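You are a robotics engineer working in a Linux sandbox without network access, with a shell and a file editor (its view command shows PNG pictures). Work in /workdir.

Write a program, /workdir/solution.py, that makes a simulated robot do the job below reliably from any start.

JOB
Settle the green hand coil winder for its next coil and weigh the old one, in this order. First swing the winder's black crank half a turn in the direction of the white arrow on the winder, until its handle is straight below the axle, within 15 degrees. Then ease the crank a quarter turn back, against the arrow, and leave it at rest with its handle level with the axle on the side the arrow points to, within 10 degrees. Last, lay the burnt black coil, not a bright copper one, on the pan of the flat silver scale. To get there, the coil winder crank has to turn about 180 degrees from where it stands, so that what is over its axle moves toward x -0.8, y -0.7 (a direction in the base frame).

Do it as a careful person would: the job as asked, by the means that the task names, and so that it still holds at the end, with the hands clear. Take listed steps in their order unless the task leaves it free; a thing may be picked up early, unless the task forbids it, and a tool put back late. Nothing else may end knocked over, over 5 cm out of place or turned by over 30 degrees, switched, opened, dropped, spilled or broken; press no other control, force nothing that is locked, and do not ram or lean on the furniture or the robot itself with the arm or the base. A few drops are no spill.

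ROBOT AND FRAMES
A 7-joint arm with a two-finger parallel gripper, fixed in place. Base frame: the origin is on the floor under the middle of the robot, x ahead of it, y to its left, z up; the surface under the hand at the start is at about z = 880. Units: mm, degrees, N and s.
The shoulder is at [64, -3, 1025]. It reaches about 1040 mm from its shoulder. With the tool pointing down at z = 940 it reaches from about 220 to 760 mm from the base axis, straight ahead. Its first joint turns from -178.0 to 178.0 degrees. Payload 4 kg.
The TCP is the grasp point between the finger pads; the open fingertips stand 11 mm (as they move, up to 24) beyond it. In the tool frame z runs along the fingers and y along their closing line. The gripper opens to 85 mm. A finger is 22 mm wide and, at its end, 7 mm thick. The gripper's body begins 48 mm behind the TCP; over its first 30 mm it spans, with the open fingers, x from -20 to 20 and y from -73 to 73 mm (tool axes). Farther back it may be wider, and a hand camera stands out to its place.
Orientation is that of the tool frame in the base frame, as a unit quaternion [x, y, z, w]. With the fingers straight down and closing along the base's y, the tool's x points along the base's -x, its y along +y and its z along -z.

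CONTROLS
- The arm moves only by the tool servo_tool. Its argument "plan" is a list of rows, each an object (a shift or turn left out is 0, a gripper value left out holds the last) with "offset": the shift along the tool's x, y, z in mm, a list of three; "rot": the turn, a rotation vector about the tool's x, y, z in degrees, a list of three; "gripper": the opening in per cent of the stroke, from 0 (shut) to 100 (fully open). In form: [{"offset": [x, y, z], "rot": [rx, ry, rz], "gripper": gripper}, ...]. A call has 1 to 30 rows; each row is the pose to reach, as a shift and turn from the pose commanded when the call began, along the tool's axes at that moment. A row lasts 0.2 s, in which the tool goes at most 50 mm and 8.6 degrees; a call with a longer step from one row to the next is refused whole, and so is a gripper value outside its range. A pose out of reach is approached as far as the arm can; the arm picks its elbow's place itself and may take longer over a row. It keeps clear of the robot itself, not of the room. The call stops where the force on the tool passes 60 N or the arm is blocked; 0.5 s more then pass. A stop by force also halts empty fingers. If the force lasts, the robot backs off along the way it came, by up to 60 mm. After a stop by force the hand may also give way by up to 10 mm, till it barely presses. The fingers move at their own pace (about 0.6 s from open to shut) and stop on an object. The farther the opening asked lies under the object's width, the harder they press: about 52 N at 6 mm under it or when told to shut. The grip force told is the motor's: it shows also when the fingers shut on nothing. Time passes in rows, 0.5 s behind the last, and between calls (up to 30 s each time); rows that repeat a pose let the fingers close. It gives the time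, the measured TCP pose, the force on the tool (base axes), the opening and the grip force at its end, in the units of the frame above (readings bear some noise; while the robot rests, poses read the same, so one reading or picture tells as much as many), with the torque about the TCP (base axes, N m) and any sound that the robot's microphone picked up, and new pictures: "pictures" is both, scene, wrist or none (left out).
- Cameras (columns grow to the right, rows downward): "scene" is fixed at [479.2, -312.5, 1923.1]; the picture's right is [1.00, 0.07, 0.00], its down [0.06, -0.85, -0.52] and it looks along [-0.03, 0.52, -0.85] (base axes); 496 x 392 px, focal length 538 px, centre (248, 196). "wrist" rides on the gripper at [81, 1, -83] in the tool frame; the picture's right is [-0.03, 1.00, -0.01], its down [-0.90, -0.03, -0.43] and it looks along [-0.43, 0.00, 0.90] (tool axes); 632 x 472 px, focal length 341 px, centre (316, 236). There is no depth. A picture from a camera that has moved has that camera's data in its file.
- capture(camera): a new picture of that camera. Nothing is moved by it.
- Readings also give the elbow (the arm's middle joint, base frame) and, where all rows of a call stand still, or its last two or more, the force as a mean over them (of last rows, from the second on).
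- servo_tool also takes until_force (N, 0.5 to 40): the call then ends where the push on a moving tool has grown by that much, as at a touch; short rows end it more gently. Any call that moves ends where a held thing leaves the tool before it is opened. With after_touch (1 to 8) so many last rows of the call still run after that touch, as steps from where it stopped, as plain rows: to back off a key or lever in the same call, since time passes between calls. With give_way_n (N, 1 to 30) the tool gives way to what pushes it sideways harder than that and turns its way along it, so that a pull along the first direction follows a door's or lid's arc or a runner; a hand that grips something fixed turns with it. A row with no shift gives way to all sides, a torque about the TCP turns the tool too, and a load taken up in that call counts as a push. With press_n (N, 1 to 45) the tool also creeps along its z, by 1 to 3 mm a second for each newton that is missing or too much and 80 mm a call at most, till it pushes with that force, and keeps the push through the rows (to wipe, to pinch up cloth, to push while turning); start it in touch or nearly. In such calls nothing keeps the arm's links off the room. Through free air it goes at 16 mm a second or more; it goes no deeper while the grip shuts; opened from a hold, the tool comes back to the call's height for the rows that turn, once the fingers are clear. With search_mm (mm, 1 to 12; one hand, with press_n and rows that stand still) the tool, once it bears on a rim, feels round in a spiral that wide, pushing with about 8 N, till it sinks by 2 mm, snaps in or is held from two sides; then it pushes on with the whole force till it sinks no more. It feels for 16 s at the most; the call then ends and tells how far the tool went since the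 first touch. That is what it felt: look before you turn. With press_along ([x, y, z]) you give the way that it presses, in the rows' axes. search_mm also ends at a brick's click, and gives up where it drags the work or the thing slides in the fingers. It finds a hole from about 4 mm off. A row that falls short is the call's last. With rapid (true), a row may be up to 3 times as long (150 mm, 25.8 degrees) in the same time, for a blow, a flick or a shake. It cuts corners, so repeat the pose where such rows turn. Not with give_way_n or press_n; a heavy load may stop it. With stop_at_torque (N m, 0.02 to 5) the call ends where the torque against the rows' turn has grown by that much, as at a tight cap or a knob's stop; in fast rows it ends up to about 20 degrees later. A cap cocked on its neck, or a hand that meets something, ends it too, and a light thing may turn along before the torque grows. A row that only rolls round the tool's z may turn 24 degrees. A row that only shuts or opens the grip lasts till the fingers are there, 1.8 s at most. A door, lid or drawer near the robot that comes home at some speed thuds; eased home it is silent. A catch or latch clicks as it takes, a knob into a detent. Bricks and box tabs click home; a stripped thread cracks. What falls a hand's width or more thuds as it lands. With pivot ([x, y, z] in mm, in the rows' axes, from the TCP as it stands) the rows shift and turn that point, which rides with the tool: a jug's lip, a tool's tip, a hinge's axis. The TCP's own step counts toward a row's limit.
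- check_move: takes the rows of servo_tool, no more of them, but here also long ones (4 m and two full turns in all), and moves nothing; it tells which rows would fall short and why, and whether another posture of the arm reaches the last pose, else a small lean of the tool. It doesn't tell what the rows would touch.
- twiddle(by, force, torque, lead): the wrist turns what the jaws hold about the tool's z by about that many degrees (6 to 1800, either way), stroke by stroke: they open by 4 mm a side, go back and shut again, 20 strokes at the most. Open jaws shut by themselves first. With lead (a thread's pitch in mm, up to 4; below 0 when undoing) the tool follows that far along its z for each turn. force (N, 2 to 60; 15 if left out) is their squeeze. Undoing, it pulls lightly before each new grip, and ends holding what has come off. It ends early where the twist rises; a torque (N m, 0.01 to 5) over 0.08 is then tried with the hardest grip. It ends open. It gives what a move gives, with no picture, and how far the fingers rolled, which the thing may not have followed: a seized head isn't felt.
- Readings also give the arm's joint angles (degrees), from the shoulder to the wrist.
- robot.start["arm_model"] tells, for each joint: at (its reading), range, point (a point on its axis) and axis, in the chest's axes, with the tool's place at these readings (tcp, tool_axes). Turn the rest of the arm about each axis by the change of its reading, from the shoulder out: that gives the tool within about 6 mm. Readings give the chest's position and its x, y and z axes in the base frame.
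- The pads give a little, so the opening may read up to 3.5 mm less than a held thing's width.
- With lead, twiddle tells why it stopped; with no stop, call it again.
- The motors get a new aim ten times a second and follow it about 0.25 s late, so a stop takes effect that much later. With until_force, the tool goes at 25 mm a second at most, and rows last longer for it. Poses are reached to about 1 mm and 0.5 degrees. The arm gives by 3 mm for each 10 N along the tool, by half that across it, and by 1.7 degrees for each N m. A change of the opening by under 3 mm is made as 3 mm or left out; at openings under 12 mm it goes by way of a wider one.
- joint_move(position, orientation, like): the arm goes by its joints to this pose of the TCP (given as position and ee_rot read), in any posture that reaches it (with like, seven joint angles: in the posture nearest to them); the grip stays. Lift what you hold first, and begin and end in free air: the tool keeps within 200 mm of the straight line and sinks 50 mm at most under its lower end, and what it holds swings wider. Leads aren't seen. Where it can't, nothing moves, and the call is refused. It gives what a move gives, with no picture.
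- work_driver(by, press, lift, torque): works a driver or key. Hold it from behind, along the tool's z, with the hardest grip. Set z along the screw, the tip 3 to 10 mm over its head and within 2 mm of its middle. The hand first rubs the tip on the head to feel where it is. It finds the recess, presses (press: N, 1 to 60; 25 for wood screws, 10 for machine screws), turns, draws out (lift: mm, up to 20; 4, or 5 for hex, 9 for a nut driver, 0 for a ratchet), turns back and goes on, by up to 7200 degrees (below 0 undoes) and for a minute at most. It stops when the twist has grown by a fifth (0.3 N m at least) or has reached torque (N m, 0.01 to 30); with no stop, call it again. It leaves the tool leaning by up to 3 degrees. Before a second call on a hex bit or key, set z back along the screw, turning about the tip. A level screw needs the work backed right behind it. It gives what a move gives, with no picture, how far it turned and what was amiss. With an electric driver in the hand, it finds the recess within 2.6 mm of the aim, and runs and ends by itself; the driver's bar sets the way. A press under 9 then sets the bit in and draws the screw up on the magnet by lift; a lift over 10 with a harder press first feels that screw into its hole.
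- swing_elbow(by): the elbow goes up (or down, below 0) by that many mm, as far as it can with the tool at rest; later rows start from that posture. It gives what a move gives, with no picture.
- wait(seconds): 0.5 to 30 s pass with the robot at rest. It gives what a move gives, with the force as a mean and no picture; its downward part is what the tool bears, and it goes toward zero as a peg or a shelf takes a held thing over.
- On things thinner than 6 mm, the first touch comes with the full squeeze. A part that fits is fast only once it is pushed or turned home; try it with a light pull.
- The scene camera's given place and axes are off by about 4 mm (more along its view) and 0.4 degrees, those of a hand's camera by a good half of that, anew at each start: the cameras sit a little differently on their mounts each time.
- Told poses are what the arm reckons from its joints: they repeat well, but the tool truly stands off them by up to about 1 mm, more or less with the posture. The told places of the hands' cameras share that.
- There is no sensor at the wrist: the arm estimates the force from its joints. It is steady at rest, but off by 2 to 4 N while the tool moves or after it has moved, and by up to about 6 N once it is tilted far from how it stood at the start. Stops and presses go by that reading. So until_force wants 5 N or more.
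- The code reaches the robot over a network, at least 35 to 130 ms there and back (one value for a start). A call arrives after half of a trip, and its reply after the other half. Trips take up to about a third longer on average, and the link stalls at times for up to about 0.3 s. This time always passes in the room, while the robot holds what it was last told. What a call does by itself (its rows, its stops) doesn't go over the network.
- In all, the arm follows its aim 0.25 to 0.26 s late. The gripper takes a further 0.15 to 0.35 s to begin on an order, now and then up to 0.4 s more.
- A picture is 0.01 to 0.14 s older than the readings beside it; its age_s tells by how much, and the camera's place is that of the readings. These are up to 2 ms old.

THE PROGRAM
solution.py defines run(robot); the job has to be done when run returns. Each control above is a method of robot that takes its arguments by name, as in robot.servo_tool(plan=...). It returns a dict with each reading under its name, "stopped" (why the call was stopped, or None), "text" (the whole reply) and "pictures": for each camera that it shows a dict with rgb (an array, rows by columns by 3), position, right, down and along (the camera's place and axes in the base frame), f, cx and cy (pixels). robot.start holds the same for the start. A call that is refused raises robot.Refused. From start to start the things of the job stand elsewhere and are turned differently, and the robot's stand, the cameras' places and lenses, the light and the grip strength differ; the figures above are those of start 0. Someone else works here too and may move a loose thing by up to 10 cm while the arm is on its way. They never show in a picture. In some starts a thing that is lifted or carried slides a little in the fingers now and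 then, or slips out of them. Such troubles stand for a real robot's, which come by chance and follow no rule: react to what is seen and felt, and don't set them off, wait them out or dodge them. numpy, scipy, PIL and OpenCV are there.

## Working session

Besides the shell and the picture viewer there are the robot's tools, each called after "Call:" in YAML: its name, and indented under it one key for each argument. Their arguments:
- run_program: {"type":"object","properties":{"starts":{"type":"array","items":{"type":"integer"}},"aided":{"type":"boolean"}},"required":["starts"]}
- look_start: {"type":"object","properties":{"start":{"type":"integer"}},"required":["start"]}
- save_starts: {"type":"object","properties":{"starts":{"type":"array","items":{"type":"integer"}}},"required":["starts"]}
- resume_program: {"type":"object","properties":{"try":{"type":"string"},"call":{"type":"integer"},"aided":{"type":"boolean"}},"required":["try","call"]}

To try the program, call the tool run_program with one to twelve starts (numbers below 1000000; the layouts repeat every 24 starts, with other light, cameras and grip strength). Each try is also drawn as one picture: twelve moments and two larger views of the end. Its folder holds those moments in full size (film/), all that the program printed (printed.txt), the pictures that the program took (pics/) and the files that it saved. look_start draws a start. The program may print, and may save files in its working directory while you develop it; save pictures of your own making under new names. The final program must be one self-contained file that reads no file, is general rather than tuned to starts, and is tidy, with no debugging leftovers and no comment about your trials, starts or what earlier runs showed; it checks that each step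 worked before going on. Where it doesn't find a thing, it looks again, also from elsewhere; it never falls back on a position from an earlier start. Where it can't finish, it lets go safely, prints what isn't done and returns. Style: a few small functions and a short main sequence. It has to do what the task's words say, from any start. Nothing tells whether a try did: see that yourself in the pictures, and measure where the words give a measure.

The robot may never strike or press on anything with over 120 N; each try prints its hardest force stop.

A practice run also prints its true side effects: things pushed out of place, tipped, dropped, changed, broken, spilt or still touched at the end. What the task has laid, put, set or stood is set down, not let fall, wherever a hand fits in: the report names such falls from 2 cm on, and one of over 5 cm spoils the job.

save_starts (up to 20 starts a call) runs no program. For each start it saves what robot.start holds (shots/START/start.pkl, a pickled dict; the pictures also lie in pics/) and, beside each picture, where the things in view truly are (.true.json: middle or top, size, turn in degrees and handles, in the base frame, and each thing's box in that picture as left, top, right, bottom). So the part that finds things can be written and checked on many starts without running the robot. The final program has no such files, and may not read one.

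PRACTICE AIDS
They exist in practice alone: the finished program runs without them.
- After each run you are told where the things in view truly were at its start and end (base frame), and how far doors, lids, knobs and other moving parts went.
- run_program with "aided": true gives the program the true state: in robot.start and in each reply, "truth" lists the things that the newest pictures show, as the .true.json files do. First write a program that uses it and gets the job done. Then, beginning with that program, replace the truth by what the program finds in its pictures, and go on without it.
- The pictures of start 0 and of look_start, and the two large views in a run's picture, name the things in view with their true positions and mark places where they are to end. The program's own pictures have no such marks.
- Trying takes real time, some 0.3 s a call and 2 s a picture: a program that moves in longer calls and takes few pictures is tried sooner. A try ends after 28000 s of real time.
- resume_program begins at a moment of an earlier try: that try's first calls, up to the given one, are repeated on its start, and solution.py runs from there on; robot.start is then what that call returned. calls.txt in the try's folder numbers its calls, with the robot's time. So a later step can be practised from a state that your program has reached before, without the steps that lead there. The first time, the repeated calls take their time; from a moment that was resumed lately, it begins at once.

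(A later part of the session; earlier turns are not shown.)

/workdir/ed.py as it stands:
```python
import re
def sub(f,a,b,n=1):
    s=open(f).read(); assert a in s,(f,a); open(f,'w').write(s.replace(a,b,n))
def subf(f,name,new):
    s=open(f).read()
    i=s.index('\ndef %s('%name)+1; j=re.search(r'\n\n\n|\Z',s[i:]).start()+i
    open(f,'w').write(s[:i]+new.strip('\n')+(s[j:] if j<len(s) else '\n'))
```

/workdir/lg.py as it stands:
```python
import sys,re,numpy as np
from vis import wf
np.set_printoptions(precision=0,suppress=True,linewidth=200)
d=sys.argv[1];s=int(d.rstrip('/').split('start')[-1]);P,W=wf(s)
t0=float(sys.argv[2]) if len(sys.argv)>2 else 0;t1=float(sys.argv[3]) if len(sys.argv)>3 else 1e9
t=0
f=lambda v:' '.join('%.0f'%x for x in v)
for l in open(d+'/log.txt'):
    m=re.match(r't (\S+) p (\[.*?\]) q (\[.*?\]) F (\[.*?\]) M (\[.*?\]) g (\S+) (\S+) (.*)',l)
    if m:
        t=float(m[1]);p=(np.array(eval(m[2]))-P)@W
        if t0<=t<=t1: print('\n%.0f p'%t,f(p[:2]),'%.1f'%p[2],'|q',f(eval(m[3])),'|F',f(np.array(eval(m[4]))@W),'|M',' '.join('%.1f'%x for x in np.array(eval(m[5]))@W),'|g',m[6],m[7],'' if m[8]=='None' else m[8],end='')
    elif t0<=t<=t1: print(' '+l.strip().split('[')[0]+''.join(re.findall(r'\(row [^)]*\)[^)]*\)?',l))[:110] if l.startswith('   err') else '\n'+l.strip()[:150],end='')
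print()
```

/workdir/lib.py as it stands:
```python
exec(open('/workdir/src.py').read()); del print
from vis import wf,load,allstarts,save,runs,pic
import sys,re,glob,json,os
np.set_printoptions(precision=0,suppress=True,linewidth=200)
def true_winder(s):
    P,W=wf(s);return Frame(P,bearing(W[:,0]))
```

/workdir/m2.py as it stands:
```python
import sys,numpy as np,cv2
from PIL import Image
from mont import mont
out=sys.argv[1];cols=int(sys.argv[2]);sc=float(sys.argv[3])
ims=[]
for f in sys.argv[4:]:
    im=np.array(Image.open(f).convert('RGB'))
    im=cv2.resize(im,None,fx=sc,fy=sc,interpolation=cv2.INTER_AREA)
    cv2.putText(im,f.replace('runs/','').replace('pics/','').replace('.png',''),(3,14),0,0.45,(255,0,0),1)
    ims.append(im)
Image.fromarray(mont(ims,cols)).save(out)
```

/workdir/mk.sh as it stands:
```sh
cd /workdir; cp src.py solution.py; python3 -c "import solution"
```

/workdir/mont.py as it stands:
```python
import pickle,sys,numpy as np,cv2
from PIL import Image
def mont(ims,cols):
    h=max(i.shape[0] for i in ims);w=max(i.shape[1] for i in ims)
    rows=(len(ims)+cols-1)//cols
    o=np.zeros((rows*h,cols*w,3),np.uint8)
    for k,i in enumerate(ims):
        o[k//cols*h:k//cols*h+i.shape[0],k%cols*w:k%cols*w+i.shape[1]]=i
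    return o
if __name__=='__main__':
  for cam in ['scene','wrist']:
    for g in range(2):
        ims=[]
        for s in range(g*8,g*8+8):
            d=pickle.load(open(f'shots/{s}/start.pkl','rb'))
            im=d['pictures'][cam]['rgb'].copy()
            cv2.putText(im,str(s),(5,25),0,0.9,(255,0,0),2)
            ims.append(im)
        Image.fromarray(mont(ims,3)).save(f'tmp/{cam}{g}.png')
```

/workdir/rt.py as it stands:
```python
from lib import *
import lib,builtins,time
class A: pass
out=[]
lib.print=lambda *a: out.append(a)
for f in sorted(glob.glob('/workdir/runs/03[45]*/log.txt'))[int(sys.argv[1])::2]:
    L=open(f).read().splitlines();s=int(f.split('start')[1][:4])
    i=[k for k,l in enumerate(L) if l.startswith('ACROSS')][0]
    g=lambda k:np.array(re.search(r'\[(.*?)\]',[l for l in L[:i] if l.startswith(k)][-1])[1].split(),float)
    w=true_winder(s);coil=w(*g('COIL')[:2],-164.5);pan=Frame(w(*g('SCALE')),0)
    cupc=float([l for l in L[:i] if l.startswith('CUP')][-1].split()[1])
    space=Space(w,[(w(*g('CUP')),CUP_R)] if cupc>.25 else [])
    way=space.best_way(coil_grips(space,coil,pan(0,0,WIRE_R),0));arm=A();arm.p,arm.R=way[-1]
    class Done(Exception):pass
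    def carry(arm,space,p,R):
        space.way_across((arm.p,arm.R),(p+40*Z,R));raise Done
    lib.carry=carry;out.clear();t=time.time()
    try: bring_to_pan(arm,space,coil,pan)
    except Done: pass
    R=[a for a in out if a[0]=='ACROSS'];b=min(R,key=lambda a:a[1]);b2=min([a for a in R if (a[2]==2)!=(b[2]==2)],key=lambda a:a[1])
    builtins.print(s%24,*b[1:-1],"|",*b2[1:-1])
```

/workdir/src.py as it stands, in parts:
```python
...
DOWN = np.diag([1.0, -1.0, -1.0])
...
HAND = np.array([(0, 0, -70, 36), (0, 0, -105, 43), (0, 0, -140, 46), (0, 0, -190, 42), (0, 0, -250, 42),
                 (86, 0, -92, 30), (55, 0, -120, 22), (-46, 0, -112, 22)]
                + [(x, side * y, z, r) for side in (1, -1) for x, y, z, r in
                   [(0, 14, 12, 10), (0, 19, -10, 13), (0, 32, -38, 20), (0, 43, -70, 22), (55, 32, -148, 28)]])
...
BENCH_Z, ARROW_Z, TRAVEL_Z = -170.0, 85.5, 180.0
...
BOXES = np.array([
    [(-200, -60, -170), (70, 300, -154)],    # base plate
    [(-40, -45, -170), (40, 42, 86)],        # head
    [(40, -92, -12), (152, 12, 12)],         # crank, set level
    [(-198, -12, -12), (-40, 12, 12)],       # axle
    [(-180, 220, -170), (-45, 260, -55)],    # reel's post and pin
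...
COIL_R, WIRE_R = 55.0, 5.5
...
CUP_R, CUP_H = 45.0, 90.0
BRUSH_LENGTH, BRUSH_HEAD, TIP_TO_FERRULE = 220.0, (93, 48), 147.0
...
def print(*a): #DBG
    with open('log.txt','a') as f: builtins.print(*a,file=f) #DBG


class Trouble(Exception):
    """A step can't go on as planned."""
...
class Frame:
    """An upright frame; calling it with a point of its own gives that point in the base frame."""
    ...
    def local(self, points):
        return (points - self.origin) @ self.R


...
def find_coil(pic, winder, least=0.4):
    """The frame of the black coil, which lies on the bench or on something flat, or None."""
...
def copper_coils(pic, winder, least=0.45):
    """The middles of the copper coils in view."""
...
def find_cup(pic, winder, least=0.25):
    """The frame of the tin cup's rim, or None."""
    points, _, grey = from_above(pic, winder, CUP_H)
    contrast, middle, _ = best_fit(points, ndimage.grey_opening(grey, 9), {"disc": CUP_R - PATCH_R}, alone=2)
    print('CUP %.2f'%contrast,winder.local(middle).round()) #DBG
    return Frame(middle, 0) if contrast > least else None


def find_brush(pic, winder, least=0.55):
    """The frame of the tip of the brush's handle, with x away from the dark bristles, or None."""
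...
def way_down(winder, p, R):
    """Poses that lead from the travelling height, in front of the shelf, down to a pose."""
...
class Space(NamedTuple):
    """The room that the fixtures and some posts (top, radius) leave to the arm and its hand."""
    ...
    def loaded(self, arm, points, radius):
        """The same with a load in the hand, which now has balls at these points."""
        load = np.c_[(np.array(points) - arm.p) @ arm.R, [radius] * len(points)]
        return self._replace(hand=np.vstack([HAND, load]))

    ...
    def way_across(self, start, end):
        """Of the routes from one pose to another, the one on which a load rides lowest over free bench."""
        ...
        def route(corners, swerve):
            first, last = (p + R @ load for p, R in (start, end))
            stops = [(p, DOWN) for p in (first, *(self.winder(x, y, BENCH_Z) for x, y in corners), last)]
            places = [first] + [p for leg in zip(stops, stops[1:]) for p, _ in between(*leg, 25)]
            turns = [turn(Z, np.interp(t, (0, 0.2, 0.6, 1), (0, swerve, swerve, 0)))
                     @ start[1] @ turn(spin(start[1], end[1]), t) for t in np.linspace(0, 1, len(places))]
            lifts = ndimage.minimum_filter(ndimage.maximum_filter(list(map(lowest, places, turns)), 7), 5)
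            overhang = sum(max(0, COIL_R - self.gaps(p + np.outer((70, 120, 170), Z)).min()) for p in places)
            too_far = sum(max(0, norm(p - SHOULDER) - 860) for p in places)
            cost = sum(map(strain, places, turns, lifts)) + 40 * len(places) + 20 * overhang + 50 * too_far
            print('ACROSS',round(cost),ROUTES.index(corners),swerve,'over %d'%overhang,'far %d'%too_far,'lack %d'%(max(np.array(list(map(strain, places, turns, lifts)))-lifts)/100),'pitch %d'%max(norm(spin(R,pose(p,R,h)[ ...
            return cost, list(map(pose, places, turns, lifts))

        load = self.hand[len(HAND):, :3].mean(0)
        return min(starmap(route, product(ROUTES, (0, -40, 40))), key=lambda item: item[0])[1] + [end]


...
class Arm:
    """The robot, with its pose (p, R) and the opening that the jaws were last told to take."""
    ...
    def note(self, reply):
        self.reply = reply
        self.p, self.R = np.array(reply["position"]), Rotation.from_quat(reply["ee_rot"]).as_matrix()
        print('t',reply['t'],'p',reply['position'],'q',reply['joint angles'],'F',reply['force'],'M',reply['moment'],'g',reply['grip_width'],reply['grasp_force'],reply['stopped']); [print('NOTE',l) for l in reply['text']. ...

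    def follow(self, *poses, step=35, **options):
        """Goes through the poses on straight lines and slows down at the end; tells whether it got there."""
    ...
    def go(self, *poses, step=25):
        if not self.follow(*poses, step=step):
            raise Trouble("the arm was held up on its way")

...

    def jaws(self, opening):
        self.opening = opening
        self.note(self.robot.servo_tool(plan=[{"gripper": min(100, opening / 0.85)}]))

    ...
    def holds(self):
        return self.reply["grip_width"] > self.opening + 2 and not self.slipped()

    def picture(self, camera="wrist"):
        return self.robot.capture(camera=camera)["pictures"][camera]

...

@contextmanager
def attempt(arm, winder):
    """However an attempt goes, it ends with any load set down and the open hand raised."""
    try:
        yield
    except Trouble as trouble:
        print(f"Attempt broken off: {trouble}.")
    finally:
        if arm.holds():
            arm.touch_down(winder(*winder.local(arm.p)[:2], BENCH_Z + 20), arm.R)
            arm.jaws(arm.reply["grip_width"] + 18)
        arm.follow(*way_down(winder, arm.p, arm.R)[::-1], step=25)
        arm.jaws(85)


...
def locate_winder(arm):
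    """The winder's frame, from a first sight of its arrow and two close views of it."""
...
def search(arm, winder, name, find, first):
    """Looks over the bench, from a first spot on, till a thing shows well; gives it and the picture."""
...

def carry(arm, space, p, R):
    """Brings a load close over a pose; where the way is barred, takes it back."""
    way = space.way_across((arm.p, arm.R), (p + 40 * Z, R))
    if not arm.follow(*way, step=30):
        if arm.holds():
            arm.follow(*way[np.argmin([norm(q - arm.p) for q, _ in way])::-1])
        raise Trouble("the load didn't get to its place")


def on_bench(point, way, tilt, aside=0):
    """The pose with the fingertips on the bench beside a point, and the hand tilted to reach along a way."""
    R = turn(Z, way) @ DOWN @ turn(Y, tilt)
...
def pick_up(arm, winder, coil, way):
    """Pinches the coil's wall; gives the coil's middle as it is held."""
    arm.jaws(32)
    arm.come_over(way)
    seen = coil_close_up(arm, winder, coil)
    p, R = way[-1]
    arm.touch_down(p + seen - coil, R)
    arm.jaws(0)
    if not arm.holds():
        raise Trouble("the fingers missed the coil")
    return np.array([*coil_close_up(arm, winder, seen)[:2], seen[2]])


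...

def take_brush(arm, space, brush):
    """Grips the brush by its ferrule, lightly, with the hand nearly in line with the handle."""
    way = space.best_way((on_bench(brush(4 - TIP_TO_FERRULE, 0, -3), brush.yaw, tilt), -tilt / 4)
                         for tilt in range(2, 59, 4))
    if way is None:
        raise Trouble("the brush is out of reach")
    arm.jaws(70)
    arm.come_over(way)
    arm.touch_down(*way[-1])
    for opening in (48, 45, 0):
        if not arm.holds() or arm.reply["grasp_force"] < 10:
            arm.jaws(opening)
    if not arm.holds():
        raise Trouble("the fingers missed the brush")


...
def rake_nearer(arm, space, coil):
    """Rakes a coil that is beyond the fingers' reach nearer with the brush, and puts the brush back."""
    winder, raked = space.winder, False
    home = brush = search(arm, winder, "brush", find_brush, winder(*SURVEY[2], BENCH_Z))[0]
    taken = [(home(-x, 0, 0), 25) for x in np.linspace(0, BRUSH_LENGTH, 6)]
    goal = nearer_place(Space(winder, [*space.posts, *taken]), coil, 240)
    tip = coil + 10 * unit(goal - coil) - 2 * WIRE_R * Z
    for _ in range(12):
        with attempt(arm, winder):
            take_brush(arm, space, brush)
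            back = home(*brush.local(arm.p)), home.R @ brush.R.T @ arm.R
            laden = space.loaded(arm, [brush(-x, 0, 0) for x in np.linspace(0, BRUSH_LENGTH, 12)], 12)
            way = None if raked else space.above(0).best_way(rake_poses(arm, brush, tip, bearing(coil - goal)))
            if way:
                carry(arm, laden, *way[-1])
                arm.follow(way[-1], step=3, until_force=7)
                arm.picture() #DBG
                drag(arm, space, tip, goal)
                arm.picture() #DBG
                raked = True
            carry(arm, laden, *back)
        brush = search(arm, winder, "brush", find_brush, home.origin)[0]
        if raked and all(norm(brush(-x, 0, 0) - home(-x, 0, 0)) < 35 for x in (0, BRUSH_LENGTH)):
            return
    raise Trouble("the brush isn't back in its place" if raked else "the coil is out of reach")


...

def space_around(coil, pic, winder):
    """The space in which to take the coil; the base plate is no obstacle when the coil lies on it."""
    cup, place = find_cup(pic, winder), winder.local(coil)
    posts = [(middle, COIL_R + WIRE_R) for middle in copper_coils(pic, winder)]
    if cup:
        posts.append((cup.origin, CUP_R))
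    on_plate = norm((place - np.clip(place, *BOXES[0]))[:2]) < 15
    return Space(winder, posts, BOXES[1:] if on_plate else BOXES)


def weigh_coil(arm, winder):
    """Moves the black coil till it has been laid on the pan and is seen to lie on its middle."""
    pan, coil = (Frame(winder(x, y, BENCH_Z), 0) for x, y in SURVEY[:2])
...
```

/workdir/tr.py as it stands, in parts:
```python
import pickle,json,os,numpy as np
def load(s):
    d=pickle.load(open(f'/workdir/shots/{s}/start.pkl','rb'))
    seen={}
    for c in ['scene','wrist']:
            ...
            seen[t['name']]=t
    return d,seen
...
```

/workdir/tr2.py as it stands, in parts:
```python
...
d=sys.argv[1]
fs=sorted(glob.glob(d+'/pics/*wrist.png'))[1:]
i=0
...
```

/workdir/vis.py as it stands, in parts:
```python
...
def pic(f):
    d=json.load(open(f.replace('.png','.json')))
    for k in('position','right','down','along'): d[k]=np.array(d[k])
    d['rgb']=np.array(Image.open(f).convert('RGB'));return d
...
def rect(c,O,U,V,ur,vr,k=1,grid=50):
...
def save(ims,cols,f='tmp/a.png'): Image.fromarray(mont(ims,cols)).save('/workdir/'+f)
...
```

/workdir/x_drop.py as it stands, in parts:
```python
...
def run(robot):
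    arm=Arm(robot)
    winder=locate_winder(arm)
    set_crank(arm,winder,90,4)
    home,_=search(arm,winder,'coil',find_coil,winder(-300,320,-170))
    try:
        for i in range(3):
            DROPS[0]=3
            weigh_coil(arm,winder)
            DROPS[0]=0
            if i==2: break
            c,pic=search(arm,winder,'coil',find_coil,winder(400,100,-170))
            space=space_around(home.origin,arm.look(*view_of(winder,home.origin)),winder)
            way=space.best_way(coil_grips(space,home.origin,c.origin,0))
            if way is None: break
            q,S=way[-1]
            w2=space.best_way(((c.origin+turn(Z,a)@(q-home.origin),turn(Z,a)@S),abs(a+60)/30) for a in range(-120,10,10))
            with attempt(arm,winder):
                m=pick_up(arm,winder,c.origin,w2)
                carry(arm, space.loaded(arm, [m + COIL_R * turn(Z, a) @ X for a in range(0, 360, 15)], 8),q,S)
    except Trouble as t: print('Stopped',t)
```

```bash
cd /workdir && python3 dr.py 042
```

```text
1009: →-284,382 D-139,378,-8 →-184,384 D26,338,-26 →-6,346 D49,300,-106 →46,302 DONE →314,54 →-290,384 D91,246,-106 →98,246 D132,215,-106 →138,222 D171,194,-106 →156,210 <coil has moved.@390> →138,158 DONE →312,54 →-288,384 D-92,376,-109 →-106,378 D83,232,34 →194,364 W8 W9 W8 D221,296,-106 →194,306 W6 W9 W6 DONE
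1019: →-268,44 D-10,133,72 →-30,114 D38,120,136 SHORT@133 joint 4 at its end (1  →70,254 D111,223,-106 →122,222 <coil has moved.@184> →172,176 <fingers missed t@207> LOST →164,180 DONE →318,46 →-272,50 D-150,129,91 →-372,296 D-33,132,94 →-44,140 D-3,139,90 SHORT@432 joint 4 at its end (1  →32,156 DONE →318,46 →-270,50 D125,113,-106 →102,126 D170,108,-106 →158,112 DONE
1020: →-272,278 <coil has moved.@77> →-304,200 D117,209,-108 →112,248 D152,223,-106 →142,232 D184,205,-106 →184,212 DONE →402,10 LOST →100,148 D147,130,-66 →122,142 D191,119,-106 →172,128 D221,111,-106 →202,122 DONE →402,10 LOST →414,18 DONE
1023: →-258,340 D78,264,-66 →68,306 D131,260,-106 →114,282 D192,217,-106 →182,238 DONE →406,26 →-260,348 D0,375,-46 →-24,380 D53,321,-106 →30,356 D86,309,-106 →88,314 DONE →412,24 →-260,348 D39,320,-66 →0,376 D114,283,-106 →112,296 D190,227,-106 →184,236 DONE
1027: →-272,-4 LOST →-288,4 LOST →-322,150 D-150,127,93 →-434,-38 DONE →320,58 →-274,0 D-59,141,115 →152,-48 LOST →152,-42 D225,6,-106 →212,0 →330,50 DONE →324,56 →-274,2 D-154,138,117 SHORT@666 joint 4 at its end (1  →-328,248 D37,134,114 →-2,144 D43,135,-66 →68,154 DONE
```

```bash
cd /workdir && cat > cp.py <<'E'
import sys,re
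for d in sys.argv[1:]:
    o=[];t=0;last=None;cur=[]
    for l in open('runs/'+d+'/log.txt'):
        f=lambda l:','.join('%d'%float(x) for x in re.search(r'\[(.*?)\]',l)[1].split()[:2])
        if l.startswith('t '): t=l.split()[1].split('.')[0]
        elif l.startswith('COIL'): c=f(l)
        elif l.startswith('COPPER'):
            if float(l.split()[1])>.45: cur.append(f(l))
            else:
                o.append('@%s[%s] %s'%(t,c,' '.join(sorted(cur)[:2])));cur=[]
    print(d,'; '.join(o))
E
python3 cp.py 042_start1020 042_start1009; cat > tv.py <<'E'
from lib import *
from vis import rect
d=sys.argv[1];w=true_winder(int(d.split('start')[1]));ims=[]
x0,x1,y0,y1=map(int,sys.argv[2:6])
for f in sorted(glob.glob('runs/'+d+'/pics/*wrist.png'))[8:]:
    p=pic(f)
    im=rect(p,w(0,0,-164),w.R[:,0],w.R[:,1],(x0,x1),(y0,y1),k=.5,grid=0)
    if (im.sum(-1)>0).mean()>.85 and w.local(p['position'])[2]>200:
        cv2.putText(im,f[-13:-10],(0,12),0,.5,(255,0,0));ims.append(im)
print(len(ims));save(ims[:18],6)
E
python3 tv.py 042_start1020 0 440 80 440
```

```text
042_start1020 @70[-272,278] ; @99[-304,200] ; @145[112,248] 250,302 388,296; @178[142,232] 250,302 386,296; @209[184,212] 260,308 388,296; @253[402,10] ; @305[100,148] ; @335[122,142] ; @366[172,128] ; @397[202,122] ; @440[402,10] ; @487[414,18] 278,346 394,292
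042_start1009 @70[-284,382] ; @109[-184,384] 160,340; @147[-6,346] 160,340 294,324; @179[46,302] 162,340 294,324; @221[314,54] ; @277[-290,384] ; @326[98,246] 164,344 294,324; @355[138,222] 176,366 294,324; @383[156,210] 176,368 294,324; @401[138,158] 176,366 294,324; @442[312,54] ; @497[-288,384] ; @537[-106,378] 176,366 294,322; @578[194,364] 190,378 294,324; @614[194,306] 210,322 342,256
5
```

View /workdir/tmp/a.png

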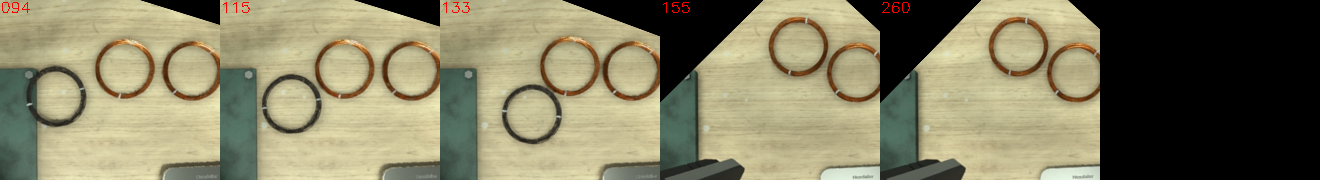

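```bash
cd /workdir && ls runs/042_start1020/pics/1[345]*png | tr '\n' ' '; python3 m2.py /tmp/a.png 3 .7 $(ls runs/042_start1020/pics/1[34]*png | awk -F/ '$4>"133_z"' | head -3); python3 lg.py runs/042_start1020 209 228 | cut -c1-170 | grep -v 'ACROSS [0-9]* [12]'
```

```text
runs/042_start1020/pics/131_wrist.png runs/042_start1020/pics/133_wrist.png runs/042_start1020/pics/138_wrist.png runs/042_start1020/pics/141_wrist.png runs/042_start1020/pics/144_wrist.png runs/042_start1020/pics/151_wrist.png runs/042_start1020/pics/153_wrist.png runs/042_start1020/pics/155_wrist.png runs/042_start1020/pics/157_wrist.png 
209 p 109 123 201.4 |q -14 25 -7 43 4 83 -2 |F -2 0 -1 |M -0.0 -0.2 0.1 |g 85.2 0.1  err 0.6 0.4 
COIL 0.82 [ 184.  212. -164.]
CUP 0.00 [440. 194. -80.]
COPPER 0.83 [ 388.  296. -164.]
COPPER 0.84 [ 260.  308. -164.]
COPPER 0.62 [ 530.  298. -164.]
COPPER 0.16 [-194.  278. -164.]
WAY room [59, 47, 52, 36] tilt 18 yaw -14
211 p 109 122 202.1 |q -14 25 -7 43 4 83 -2 |F -2 0 -1 |M -0.0 -0.2 0.1 |g 31.9 0.0 
213 p 131 225 176.4 |q -9 40 -2 24 7 83 -16 |F -1 1 0 |M -0.3 -0.2 0.1 |g 31.9 0.0  err 1.4 0.6 
217 p 136 240 -116.8 |q -10 52 -3 47 8 63 -20 |F -5 0 -0 |M -0.2 -0.5 0.0 |g 31.9 0.1  err 0.8 0.4 
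COIL 0.61 [ 184.  210. -164.]
220 p 135 238 -145.2 |q -10 53 -3 51 8 59 -20 |F -1 -1 0 |M -0.1 -0.1 0.2 |g 31.9 0.6 stopped in row 13: the force on the tool changed by as much as was asked; the comman
TOUCH 2.2/-2
221 p 135 238 -144.2 |q -10 53 -3 51 8 59 -20 |F -2 0 2 |M -0.1 -0.2 0.1 |g 13.9 34.5 
COIL 0.55 [ 190.  218. -164.]
WAY room [33, 150, 126, 126] tilt 18 yaw -5
ACROSS 560 0 0 over 0 far 0 lack 0 pitch 0 [0, 0, 0, 0, 0, 0, 0]
ACROSS 560 0 -40 over 0 far 0 lack 0 pitch 0 [0, 0, 0, 0, 0, 0, 0]
ACROSS 560 0 40 over 0 far 0 lack 0 pitch 0 [0, 0, 0, 0, 0, 0, 0]
```

View /tmp/a.png

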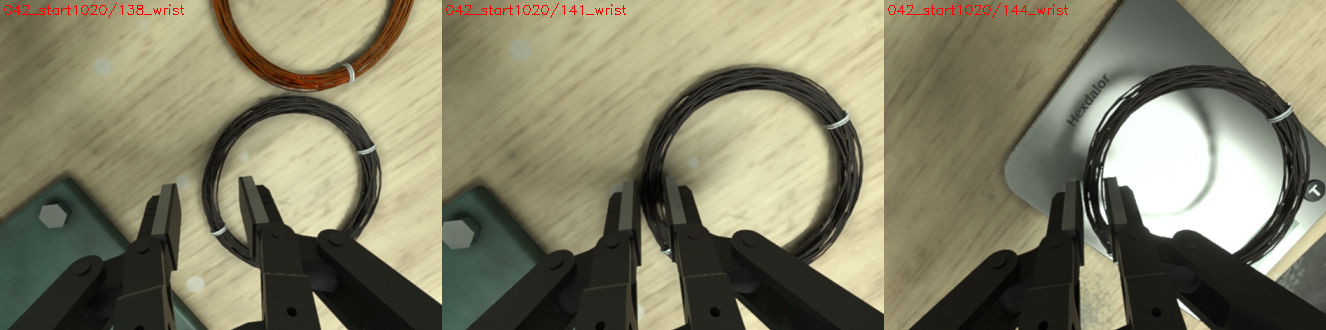

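```bash
cd /workdir && sed -n '136,142p' runs/042_start1020/calls.txt; grep -n 'servo_tool' runs/042_start1020/calls.txt | awk '$2>216 && $2<223'; cat mkx.sh; python3 - <<'E'
from ed import *
f='src.py'
sub(f,'''    def jaws(self, opening):
        self.opening = opening
        self.note(self.robot.servo_tool(plan=[{"gripper": min(100, opening / 0.85)}]))''','''    def jaws(self, *openings):
        self.opening = openings[-1]
        self.note(self.robot.servo_tool(plan=[{"gripper": min(100, mm / 0.85)} for mm in openings]))''')
sub(f,'''    arm.jaws(0)
    if not arm.holds():
        raise Trouble("the fingers missed the coil")''','''    arm.jaws(21, 17.5, 14, 10.5, 7, 0)
    if not arm.holds():
        raise Trouble("the fingers missed the coil")''')
sub(f,'''"""Pinches the coil's wall; gives''','''"""Pinches the coil's wall, closing in gently; gives''')
E
cat > x_j.py <<'E'


def run(robot):
    arm=Arm(robot); winder=Frame(np.array(WO),WY)
    arm.jaws(21,17.5,14,10.5,7,0)
    find_coil(arm.picture(),winder)
    arm.go((arm.p+200*Z,arm.R))
    list(copper_coils(arm.picture(),winder))
E
sh mkx.sh x_j.py 042_start1020
```

```text
136 265.3 s capture
137 268.8 s servo_tool
138 270.0 s servo_tool
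139 270.1 s capture
140 278.3 s servo_tool
141 281.9 s servo_tool
142 283.5 s servo_tool
110:110 216.6 s servo_tool
112:112 220.1 s servo_tool
113:113 221.3 s servo_tool
cd /workdir; cat src.py $1 > solution.py
grep WINDER runs/$2/log.txt | sed -E 's/WINDER (\[.*\]) (.*)/WO,WY=\1,\2/' >> solution.py; python3 -c "import solution"
```

Call:
resume_program:
  try: "042_start1020"
  call: 112

```text
start 1020: the program ran to its end; ended at 226 s after 4 calls; force stops 0; side effects: burnt coil is still touched; picture: runs/043_start1020/film.png
truly, at the start (base frame, mm): coil winder crank middle [523.0, 75.0, 1058.0], turned to 0.0 degrees (shut 0.0, open 360.0); burnt black coil middle [770.0, 275.0, 887.0], turned 17.0 degrees; wire scale pan top [581.0, -422.0, 900.0], turned -83.0 degrees
truly, at the end (base frame, mm): coil winder crank middle [517.0, 75.0, 1052.0], turned to 89.9 degrees (shut 0.0, open 360.0); burnt black coil middle [763.0, -185.0, 1078.0], turned -79.0 degrees; wire scale pan top [581.0, -422.0, 900.0], turned -83.0 degrees; wound copper coil middle [864.0, -252.0, 887.0], turned 175.0 degrees; winder wire reel middle [760.0, 120.0, 982.0], turned to 89.9 degrees (shut 0.0, open 360.0); wound copper coil middle [859.0, -375.0, 887.0], turned 142.0 degrees; wire scale middle [564.0, -424.0, 891.0], turned -83.0 degrees; wound copper coil middle [875.0, -516.0, 887.0], turned 142.0 degrees
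truly, parts that move: coil winder crank turns from 0 (shut) to 360 (open) degrees: 0 at the start, 0 to 89.9 on the way, 89.9 at the end; winder wire reel turns from 0 (shut) to 360 (open) degrees: 0 at the start, 0 to 89.9 on the way, 89.9 at the end; wire scale tare button slides from 0 (shut) to 2 (open) mm: -0 at the start, -0 to -0 on the way, -0 at the end; left side bench drawer slides from 0 (shut) to 415 (open) mm: 0 at the start, 0 to 0 on the way, 0 at the end; right side bench drawer slides from 0 (shut) to 415 (open) mm: 0 at the start, 0 to 0 on the way, 0 at the end
```

```bash
cd /workdir && cut -c1-200 $(ls -dt runs/* | head -1)/log.txt
```

```text
t 220.1 p [781.3, -134.7, 906.7] q [-9.7, 53.2, -2.9, 51.0, 8.5, 58.8, -19.7] F [-0.7, 1.4, 0.3] M [-0.1, 0.12, 0.18] g 31.9 0.2 stopped in row 13: the force on the tool changed by as much as was aske
t 222.8 p [780.8, -133.7, 907.6] q [-9.7, 52.9, -2.9, 51.5, 8.6, 58.4, -19.8] F [-0.4, 2.8, 2.0] M [-0.25, -0.03, 0.05] g 13.9 34.5 None
COIL 0.55 [ 188.  218. -164.]
t 225.8 p [780.1, -133.8, 1097.4] q [-8.6, 59.3, -0.8, 1.8, 5.7, 100.9, -14.4] F [0.4, 2.4, -2.3] M [-0.28, 0.04, 0.1] g 13.6 35.2 None
   err 10.2 0.2 [ -8.  60.   0.   0.   5. 103. -14.] t: 225.8 position: [780.1, -133.8, 1097.4] ee_rot: [0.964, -0.211, 0.157, 0.033] force: [0.4, 2.4, -2.3] moment: [-0.28, 0.04, 0.1] grip_width: 13.
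COPPER 0.58 [ 264.  310. -164.]
COPPER 0.43 [ 386.  294. -164.]
```

```bash
cd /workdir && python3 - <<'E'
from lib import *
from vis import rect
import lib
d='042_start1027';w=true_winder(1027);ims=[]
for f in sorted(glob.glob('runs/'+d+'/pics/*wrist.png'))[8:]:
    p=pic(f)
    im=rect(p,w(0,0,-164),w.R[:,0],w.R[:,1],(-620,-180),(-160,240),k=.5,grid=0)
    if (im.sum(-1)>0).mean()>.55:
        out=[];lib.print=lambda *a:out.append(a);find_brush(p,w)
        cv2.putText(im,f[-13:-10]+' '+out[0][0],(0,12),0,.5,(255,0,0));ims.append(im)
print(len(ims));save(ims[:18],6)
E
```

```text
21
```

View /workdir/tmp/a.png

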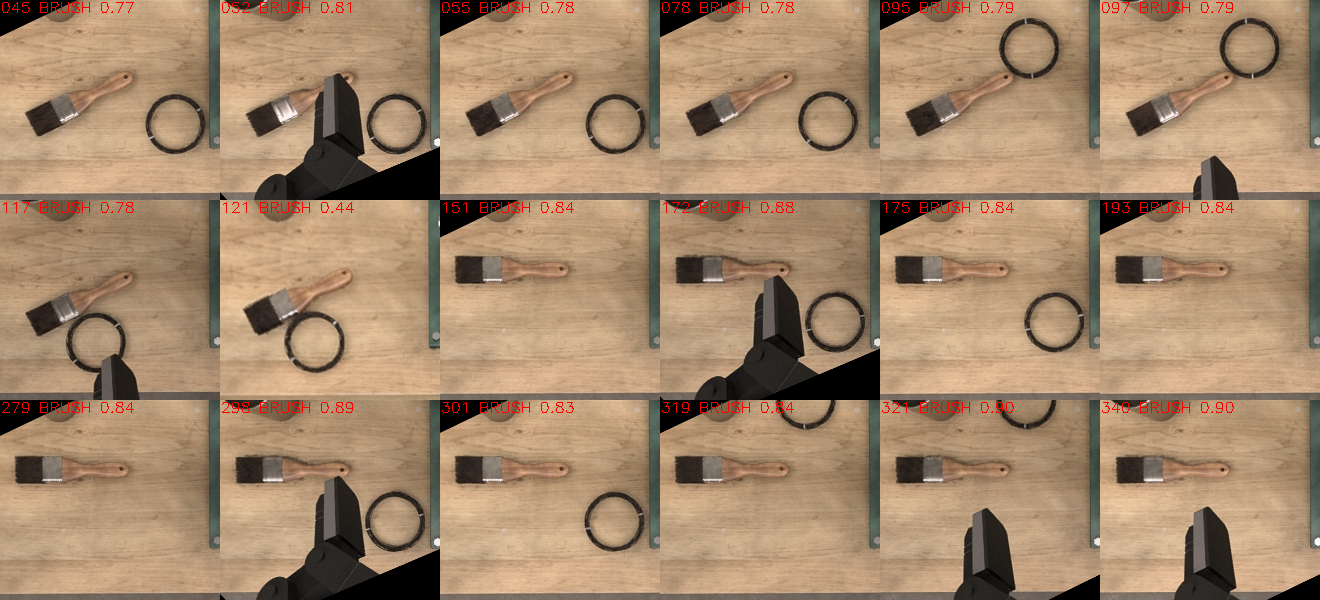

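```bash
cd /workdir && python3 - <<'E'
from ed import *
f='src.py'
subf(f,'space_around','''
def space_around(coil, pic, winder):
    """The space in which to take the coil; the base plate is no obstacle when the coil lies on it."""
    cup, brush, place = find_cup(pic, winder), find_brush(pic, winder), winder.local(coil)
    posts = [(middle, COIL_R + WIRE_R) for middle in copper_coils(pic, winder)]
    if cup:
        posts.append((cup.origin, CUP_R))
    if brush:
        posts += [(point, 20) for point in spine_of(brush) if norm(point - coil) < 130]
    on_plate = norm((place - np.clip(place, *BOXES[0]))[:2]) < 15
    return Space(winder, posts, BOXES[1:] if on_plate else BOXES)
''')
sub(f,'def take_brush(','''def spine_of(brush):
    return np.linspace(brush.origin, brush(-BRUSH_LENGTH, 0, 0), 12)


def take_brush(''')
sub(f,'taken = [(home(-x, 0, 0), 25) for x in np.linspace(0, BRUSH_LENGTH, 6)]','taken = [(point, 25) for point in spine_of(home)]')
sub(f,'space.loaded(arm, [brush(-x, 0, 0) for x in np.linspace(0, BRUSH_LENGTH, 12)], 12)','space.loaded(arm, spine_of(brush), 12)')
sub(f,'if raked and all(norm(brush(-x, 0, 0) - home(-x, 0, 0)) < 35 for x in (0, BRUSH_LENGTH)):','if raked and norm(spine_of(brush) - spine_of(home), axis=1).max() < 35:')
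sub(f,'''            first, last = (p + R @ load for p, R in (start, end))
            stops = [(p, DOWN) for p in (first, *(self.winder(x, y, BENCH_Z) for x, y in corners), last)]
''','''            ahead = [self.winder(x, y, BENCH_Z) for x, y in corners if x > self.winder.local(first)[0] - 40]
            stops = [(p, DOWN) for p in (first, *ahead, last)]
''')
sub(f,'''        load = self.hand[len(HAND):, :3].mean(0)
''','''        load = self.hand[len(HAND):, :3].mean(0)
        first, last = (p + R @ load for p, R in (start, end))
''')
E
(python3 rt.py 0 > /tmp/r0 & python3 rt.py 1 > /tmp/r1; wait); cat /tmp/r0 /tmp/r1 | sort -n | cut -d'|' -f1 | sed 's/over/o/;s/far/f/;s/lack/l/;s/pitch/p/' | tr '\n' ';'; cat src.py x_drop.py > solution.py; python3 -c "import solution"
```

```text
0 3460 0 -40 o 0 f 0 l 6 p 10 ;1 2709 2 -40 o 2 f 0 l 2 p 8 ;2 8062 1 -40 o 160 f 0 l 1 p 7 ;3 1648 2 0 o 2 f 0 l 0 p 0 ;5 1788 2 -40 o 2 f 0 l 0 p 15 ;6 8227 1 -40 o 160 f 0 l 0 p 2 ;7 3568 2 -40 o 2 f 0 l 0 p 0 ;8 2809 2 -40 o 2 f 0 l 1 p 15 ;9 2788 2 -40 o 2 f 0 l 0 p 0 ;10 2968 2 0 o 2 f 0 l 0 p 18 ;11 7187 1 -40 o 160 f 0 l 0 p 8 ;12 3735 2 -40 o 2 f 19 l 2 p 28 ;13 2848 2 0 o 2 f 0 l 0 p 0 ;14 1208 2 0 o 2 f 0 l 0 p 0 ;15 3482 2 -40 o 2 f 0 l 3 p 16 ;16 2788 2 40 o 2 f 0 l 0 p 6 ;17 2327 2 -40 o 2 f 0 l 4 p 14 ;18 2768 2 0 o 2 f 0 l 0 p 0 ;19 8938 1 -40 o 160 f 1 l 0 p 42 ;20 3324 0 0 o 24 f 0 l 2 p 0 ;21 2913 2 -40 o 2 f 0 l 0 p 12 ;22 4638 2 -40 o 2 f 23 l 5 p 24 ;23 8364 1 40 o 160 f 7 l 0 p 8 ;
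```

Call:
run_program:
  starts: [1020,1009,1027]
  aided: true

```text
start 1020: the program ran to its end; ended at 699 s after 318 calls; force stops 0; side effects: burnt coil was dropped, not set down; picture: runs/044_start1020/film.png
truly, at the start (base frame, mm): coil winder crank middle [523.0, 75.0, 1058.0], turned to 0.0 degrees (shut 0.0, open 360.0); burnt black coil middle [770.0, 275.0, 887.0], turned 17.0 degrees; wire scale pan top [581.0, -422.0, 900.0], turned -83.0 degrees
truly, at the end (base frame, mm): coil winder crank middle [517.0, 75.0, 1052.0], turned to 90.3 degrees (shut 0.0, open 360.0); burnt black coil middle [581.0, -421.0, 905.0], turned -134.0 degrees; wire scale pan top [581.0, -422.0, 900.0], turned -83.0 degrees; wire scale middle [564.0, -424.0, 891.0], turned -83.0 degrees; wire scale tare button middle [486.0, -490.0, 901.0], slid to -0.0 (shut 0.0, open 2.0)
truly, parts that move: coil winder crank turns from 0 (shut) to 360 (open) degrees: 0 at the start, 0 to 90.3 on the way, 90.3 at the end; winder wire reel turns from 0 (shut) to 360 (open) degrees: 0 at the start, 0 to 90.3 on the way, 90.3 at the end; turn counter hand turns from 0 (shut) to 360 (open) degrees: 0 at the start, 0 to 0.9 on the way, 0.9 at the end; wire scale tare button slides from 0 (shut) to 2 (open) mm: -0 at the start, -0 to -0 on the way, -0 at the end; baking oven door turns from 0 (shut) to 110 (open) degrees: 0 at the start, 0 to 0 on the way, 0 at the end

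start 1009: the program ran to its end; ended at 672 s after 329 calls; force stops 0; side effects: none; picture: runs/044_start1009/film.png
truly, at the start (base frame, mm): coil winder crank middle [346.0, -272.0, 1047.0], turned to 0.0 degrees (shut 0.0, open 360.0); burnt black coil middle [728.0, -455.0, 876.0], turned 0.0 degrees; wire scale pan top [55.0, -568.0, 889.0], turned -151.0 degrees; turn counter hand middle [243.0, -298.0, 1084.0], turned to 0.0 degrees (shut 0.0, open 360.0); wire scale middle [47.0, -552.0, 880.0], turned -151.0 degrees; wire scale tare button middle [-43.0, -503.0, 890.0], slid to -0.0 (shut 0.0, open 2.0)
truly, at the end (base frame, mm): coil winder crank middle [342.0, -267.0, 1041.0], turned to 88.0 degrees (shut 0.0, open 360.0); burnt black coil middle [54.0, -569.0, 894.0], turned -118.0 degrees; wire scale pan top [55.0, -568.0, 889.0], turned -151.0 degrees; wire scale middle [47.0, -552.0, 880.0], turned -151.0 degrees; wire scale tare button middle [-43.0, -503.0, 890.0], slid to -0.0 (shut 0.0, open 2.0)
truly, parts that move: coil winder crank turns from 0 (shut) to 360 (open) degrees: 0 at the start, -0.8 to 88 on the way, 88 at the end; turn counter hand turns from 0 (shut) to 360 (open) degrees: 0 at the start, 0 to 0.9 on the way, 0.9 at the end; wire scale tare button slides from 0 (shut) to 2 (open) mm: -0 at the start, -0 to -0 on the way, -0 at the end; winder wire reel turns from 0 (shut) to 360 (open) degrees: 0 at the start, -0.8 to 88 on the way, 88 at the end

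start 1027: the program ran to its end; ended at 344 s after 142 calls; force stops 1, the hardest at 64 N; side effects: winder crank is still touched; picture: runs/044_start1027/film.png
truly, at the start (base frame, mm): coil winder crank middle [325.0, 637.0, 1052.0], turned to 0.0 degrees (shut 0.0, open 360.0); burnt black coil middle [186.0, 736.0, 881.0], turned -10.0 degrees; wire scale pan top [685.0, 413.0, 894.0], turned -39.0 degrees; turn counter hand middle [372.0, 541.0, 1089.0], turned to 0.0 degrees (shut 0.0, open 360.0)
truly, at the end (base frame, mm): coil winder crank middle [321.0, 632.0, 1047.0], turned to 78.8 degrees (shut 0.0, open 360.0); burnt black coil middle [194.0, 738.0, 881.0], turned 66.0 degrees; wire scale pan top [685.0, 413.0, 894.0], turned -39.0 degrees; varnish brush middle [72.0, 892.0, 884.0], turned 167.0 degrees; winder wire reel middle [460.0, 836.0, 976.0], turned to 78.8 degrees (shut 0.0, open 360.0); tin varnish cup middle [161.0, 1074.0, 921.0], turned 102.0 degrees
truly, parts that move: coil winder crank turns from 0 (shut) to 360 (open) degrees: 0 at the start, 0 to 90.5 on the way, 78.8 at the end; turn counter hand turns from 0 (shut) to 360 (open) degrees: 0 at the start, 0 to 0.9 on the way, 0.9 at the end; winder wire reel turns from 0 (shut) to 360 (open) degrees: 0 at the start, 0 to 90.5 on the way, 78.8 at the end; wire scale tare button slides from 0 (shut) to 2 (open) mm: -0 at the start, -0 to -0 on the way, -0 at the end; vice jaw slides from 0 (shut) to 80 (open) mm: -0 at the start, -0 to -0 on the way, -0 at the end; vice screw bar turns from 0 (shut) to 200 (open) degrees: -0 at the start, -0 to -0 on the way, -0 at the end
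```

```bash
cd /workdir && python3 dr.py 044
```

```text
1009: →-284,382 D39,320,-86 →44,314 D78,281,-106 →68,296 D101,267,-106 →132,258 DONE →316,52 →-288,384 <coil has moved.@285> →-340,320 D-93,379,-91 →-124,376 W18 D91,246,-106 →76,266 D114,235,-106 →74,280 DONE →314,52 →-290,386 D-23,376,-109 →-44,378 D31,316,-106 →6,338 D60,289,-106 →54,302 DONE
1020: →-272,278 LOST →-282,286 D-116,385,-51 →-164,398 D-60,342,76 →-102,402 W1 W-2 W1 DONE →400,10 →-274,286 LOST →-284,290 LOST →52,316 W18 D107,272,-106 →96,282 DONE →402,10 →-274,286 D-69,382,16 →-114,406 W14 D43,293,23 →42,332 D134,251,-106 →136,256 DONE
1027: →-272,-4 LOST →-294,4 LOST →-302,10 LOST →-314,6 LOST →-270,72 DONE →320,58 LOST STOP@343 the force on the tool passed its limit at 64 N (t Stopped the arm met something@343
```

```bash
cd /workdir && python3 lg.py runs/044_start1027 305 350 | cut -c1-200 | grep -v 'ACROSS'; python3 m2.py /tmp/a.png 3 .8 $(ls runs/044_start1027/film/* | tail -2) $(ls runs/044_start1027/pics/*png | tail -1)
```

```text
305 p -213 -107 203.6 |q 74 29 -16 38 10 85 -4 |F 1 -2 1 |M 0.3 0.3 0.0 |g 85.1 0.0  err 1.7 0.1 
307 p -212 -108 202.5 |q 79 28 -2 40 1 84 -0 |F 1 -1 2 |M 0.0 0.2 -0.0 |g 85.1 0.0 
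CUP 0.15 [-478.    2.  -80.]
BRUSH 0.79 [-360.   97. -158.] -12
COPPER 0.25 [ -72.  360. -164.]
WAY room [44, 51, 59, 71] tilt 12 yaw -4
WAY room [44, 49, 55, 66] tilt 12 yaw 2
310 p -212 -108 202.5 |q 79 28 -2 39 1 84 -1 |F 1 -1 2 |M 0.0 0.2 -0.0 |g 31.7 0.1 
314 p 262 42 177.9 |q 39 41 8 22 -8 85 4 |F 0 -1 2 |M 0.1 0.2 0.1 |g 31.7 0.1  err 1.1 0.1 
318 p 266 70 -97.6 |q 39 62 7 23 -8 84 4 |F -0 0 3 |M -0.0 -0.0 0.0 |g 31.7 0.1  err 1.7 0.3 
COIL 0.58 [ 320.   58. -146.]
321 p 268 69 -126.7 |q 39 61 7 30 -7 77 4 |F 1 -1 2 |M -0.1 0.4 0.0 |g 31.7 0.1 stopped in row 14: the force on the tool changed by as much as was asked; the commanded pose now lies on the row's line,
TOUCH 1.8/7
324 p 268 69 -126.1 |q 39 61 7 30 -7 77 4 |F 1 -2 4 |M -0.0 0.4 0.1 |g 10.9 60.5 
COIL 0.48 [ 324.   64. -156.]
335 p -174 15 161.4 |q 78 43 9 21 -0 85 -30 |F 1 -2 1 |M -0.0 0.3 0.0 |g 10.9 60.0  err 2.3 0.2 
340 p -317 -36 -106.2 |q 85 62 1 23 -0 82 -4 |F 1 -1 1 |M 0.1 0.1 0.1 |g 0.0 0.0  err 0.3 0.3 
340 p -317 -36 -106.3 |q 85 62 1 23 -0 82 -4 |F 0 -0 0 |M 0.0 0.0 0.1 |g 0.0 0.1 stopped in row 1: the held thing left the tool; the commanded pose is now the measured one err 286.9 20.0 
342 p -317 -36 -106.7 |q 85 62 1 23 -0 82 -4 |F 0 -0 0 |M 0.0 0.0 0.1 |g 85.1 0.1 
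344 p -226 -43 -50.5 |q 79 48 1 43 0 75 -4 |F -3 -1 1 |M 0.2 0.1 -0.0 |g 84.8 0.1 stopped in row 6: the force on the tool passed its limit at 64 N (the readings are from after the stop); the commanded
Stopped the arm met something
```

View /tmp/a.png

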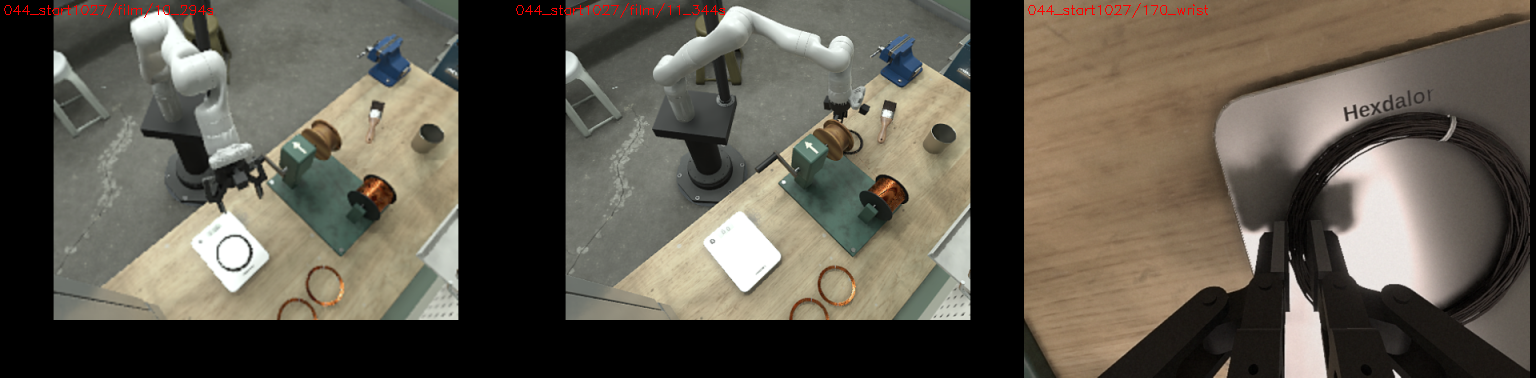

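```bash
cd /workdir && python3 - <<'E'
from ed import *
f='src.py'
sub(f,'''@contextmanager
''','''def raise_hand(arm, winder):
    for _ in range(3):
        arm.follow(*way_down(winder, arm.p, arm.R)[::-1], step=25)
        if winder.local(arm.p)[2] > TRAVEL_Z - 50:
            return
        print('RAISE AGAIN') #DBG
    raise Trouble("the hand doesn't come up")


@contextmanager
''')
sub(f,'''        arm.follow(*way_down(winder, arm.p, arm.R)[::-1], step=25)
        arm.jaws(85)''','''        raise_hand(arm, winder)
        arm.jaws(85)''')
subf(f,'carry','''
def carry(arm, space, p, R):
    """Brings a load close over a pose; where the way is barred, takes it back."""
    way = space.way_across((arm.p, arm.R), (p + 40 * Z, R))
    arrived = arm.follow(*way, step=30)
    if not arm.holds():
        raise Trouble("the load slipped out of the fingers")
    if not arrived:
        arm.follow(*way[np.argmin([norm(q - arm.p) for q, _ in way])::-1])
        raise Trouble("the load didn't get to its place")
''')
subf(f,'run','''
def work_through(arm, winder, steps):
    """Does the steps in their order, striking each off once it has worked."""
    while steps:
        _, step, *goal = steps[0]
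        step(arm, winder, *goal)
        steps.pop(0)


def run(robot):
    arm = Arm(robot)
    steps = [("swing the crank half a turn", set_crank, 180, 7),
             ("ease the crank a quarter turn back", set_crank, 90, 4),
             ("lay the black coil on the scale", weigh_coil),
             ("see that the crank is still level", set_crank, 90, 6)]
    try:
        winder = locate_winder(arm)
        for _ in range(2):
            with attempt(arm, winder):
                work_through(arm, winder, steps)
                break
    except (Trouble, robot.Refused) as trouble:
        print(f"Stopped: {trouble}.")
    for name, *_ in steps:
        print(f"Not done: {name}.")
''')
E
sh mk.sh
```

```text
(no output)
```

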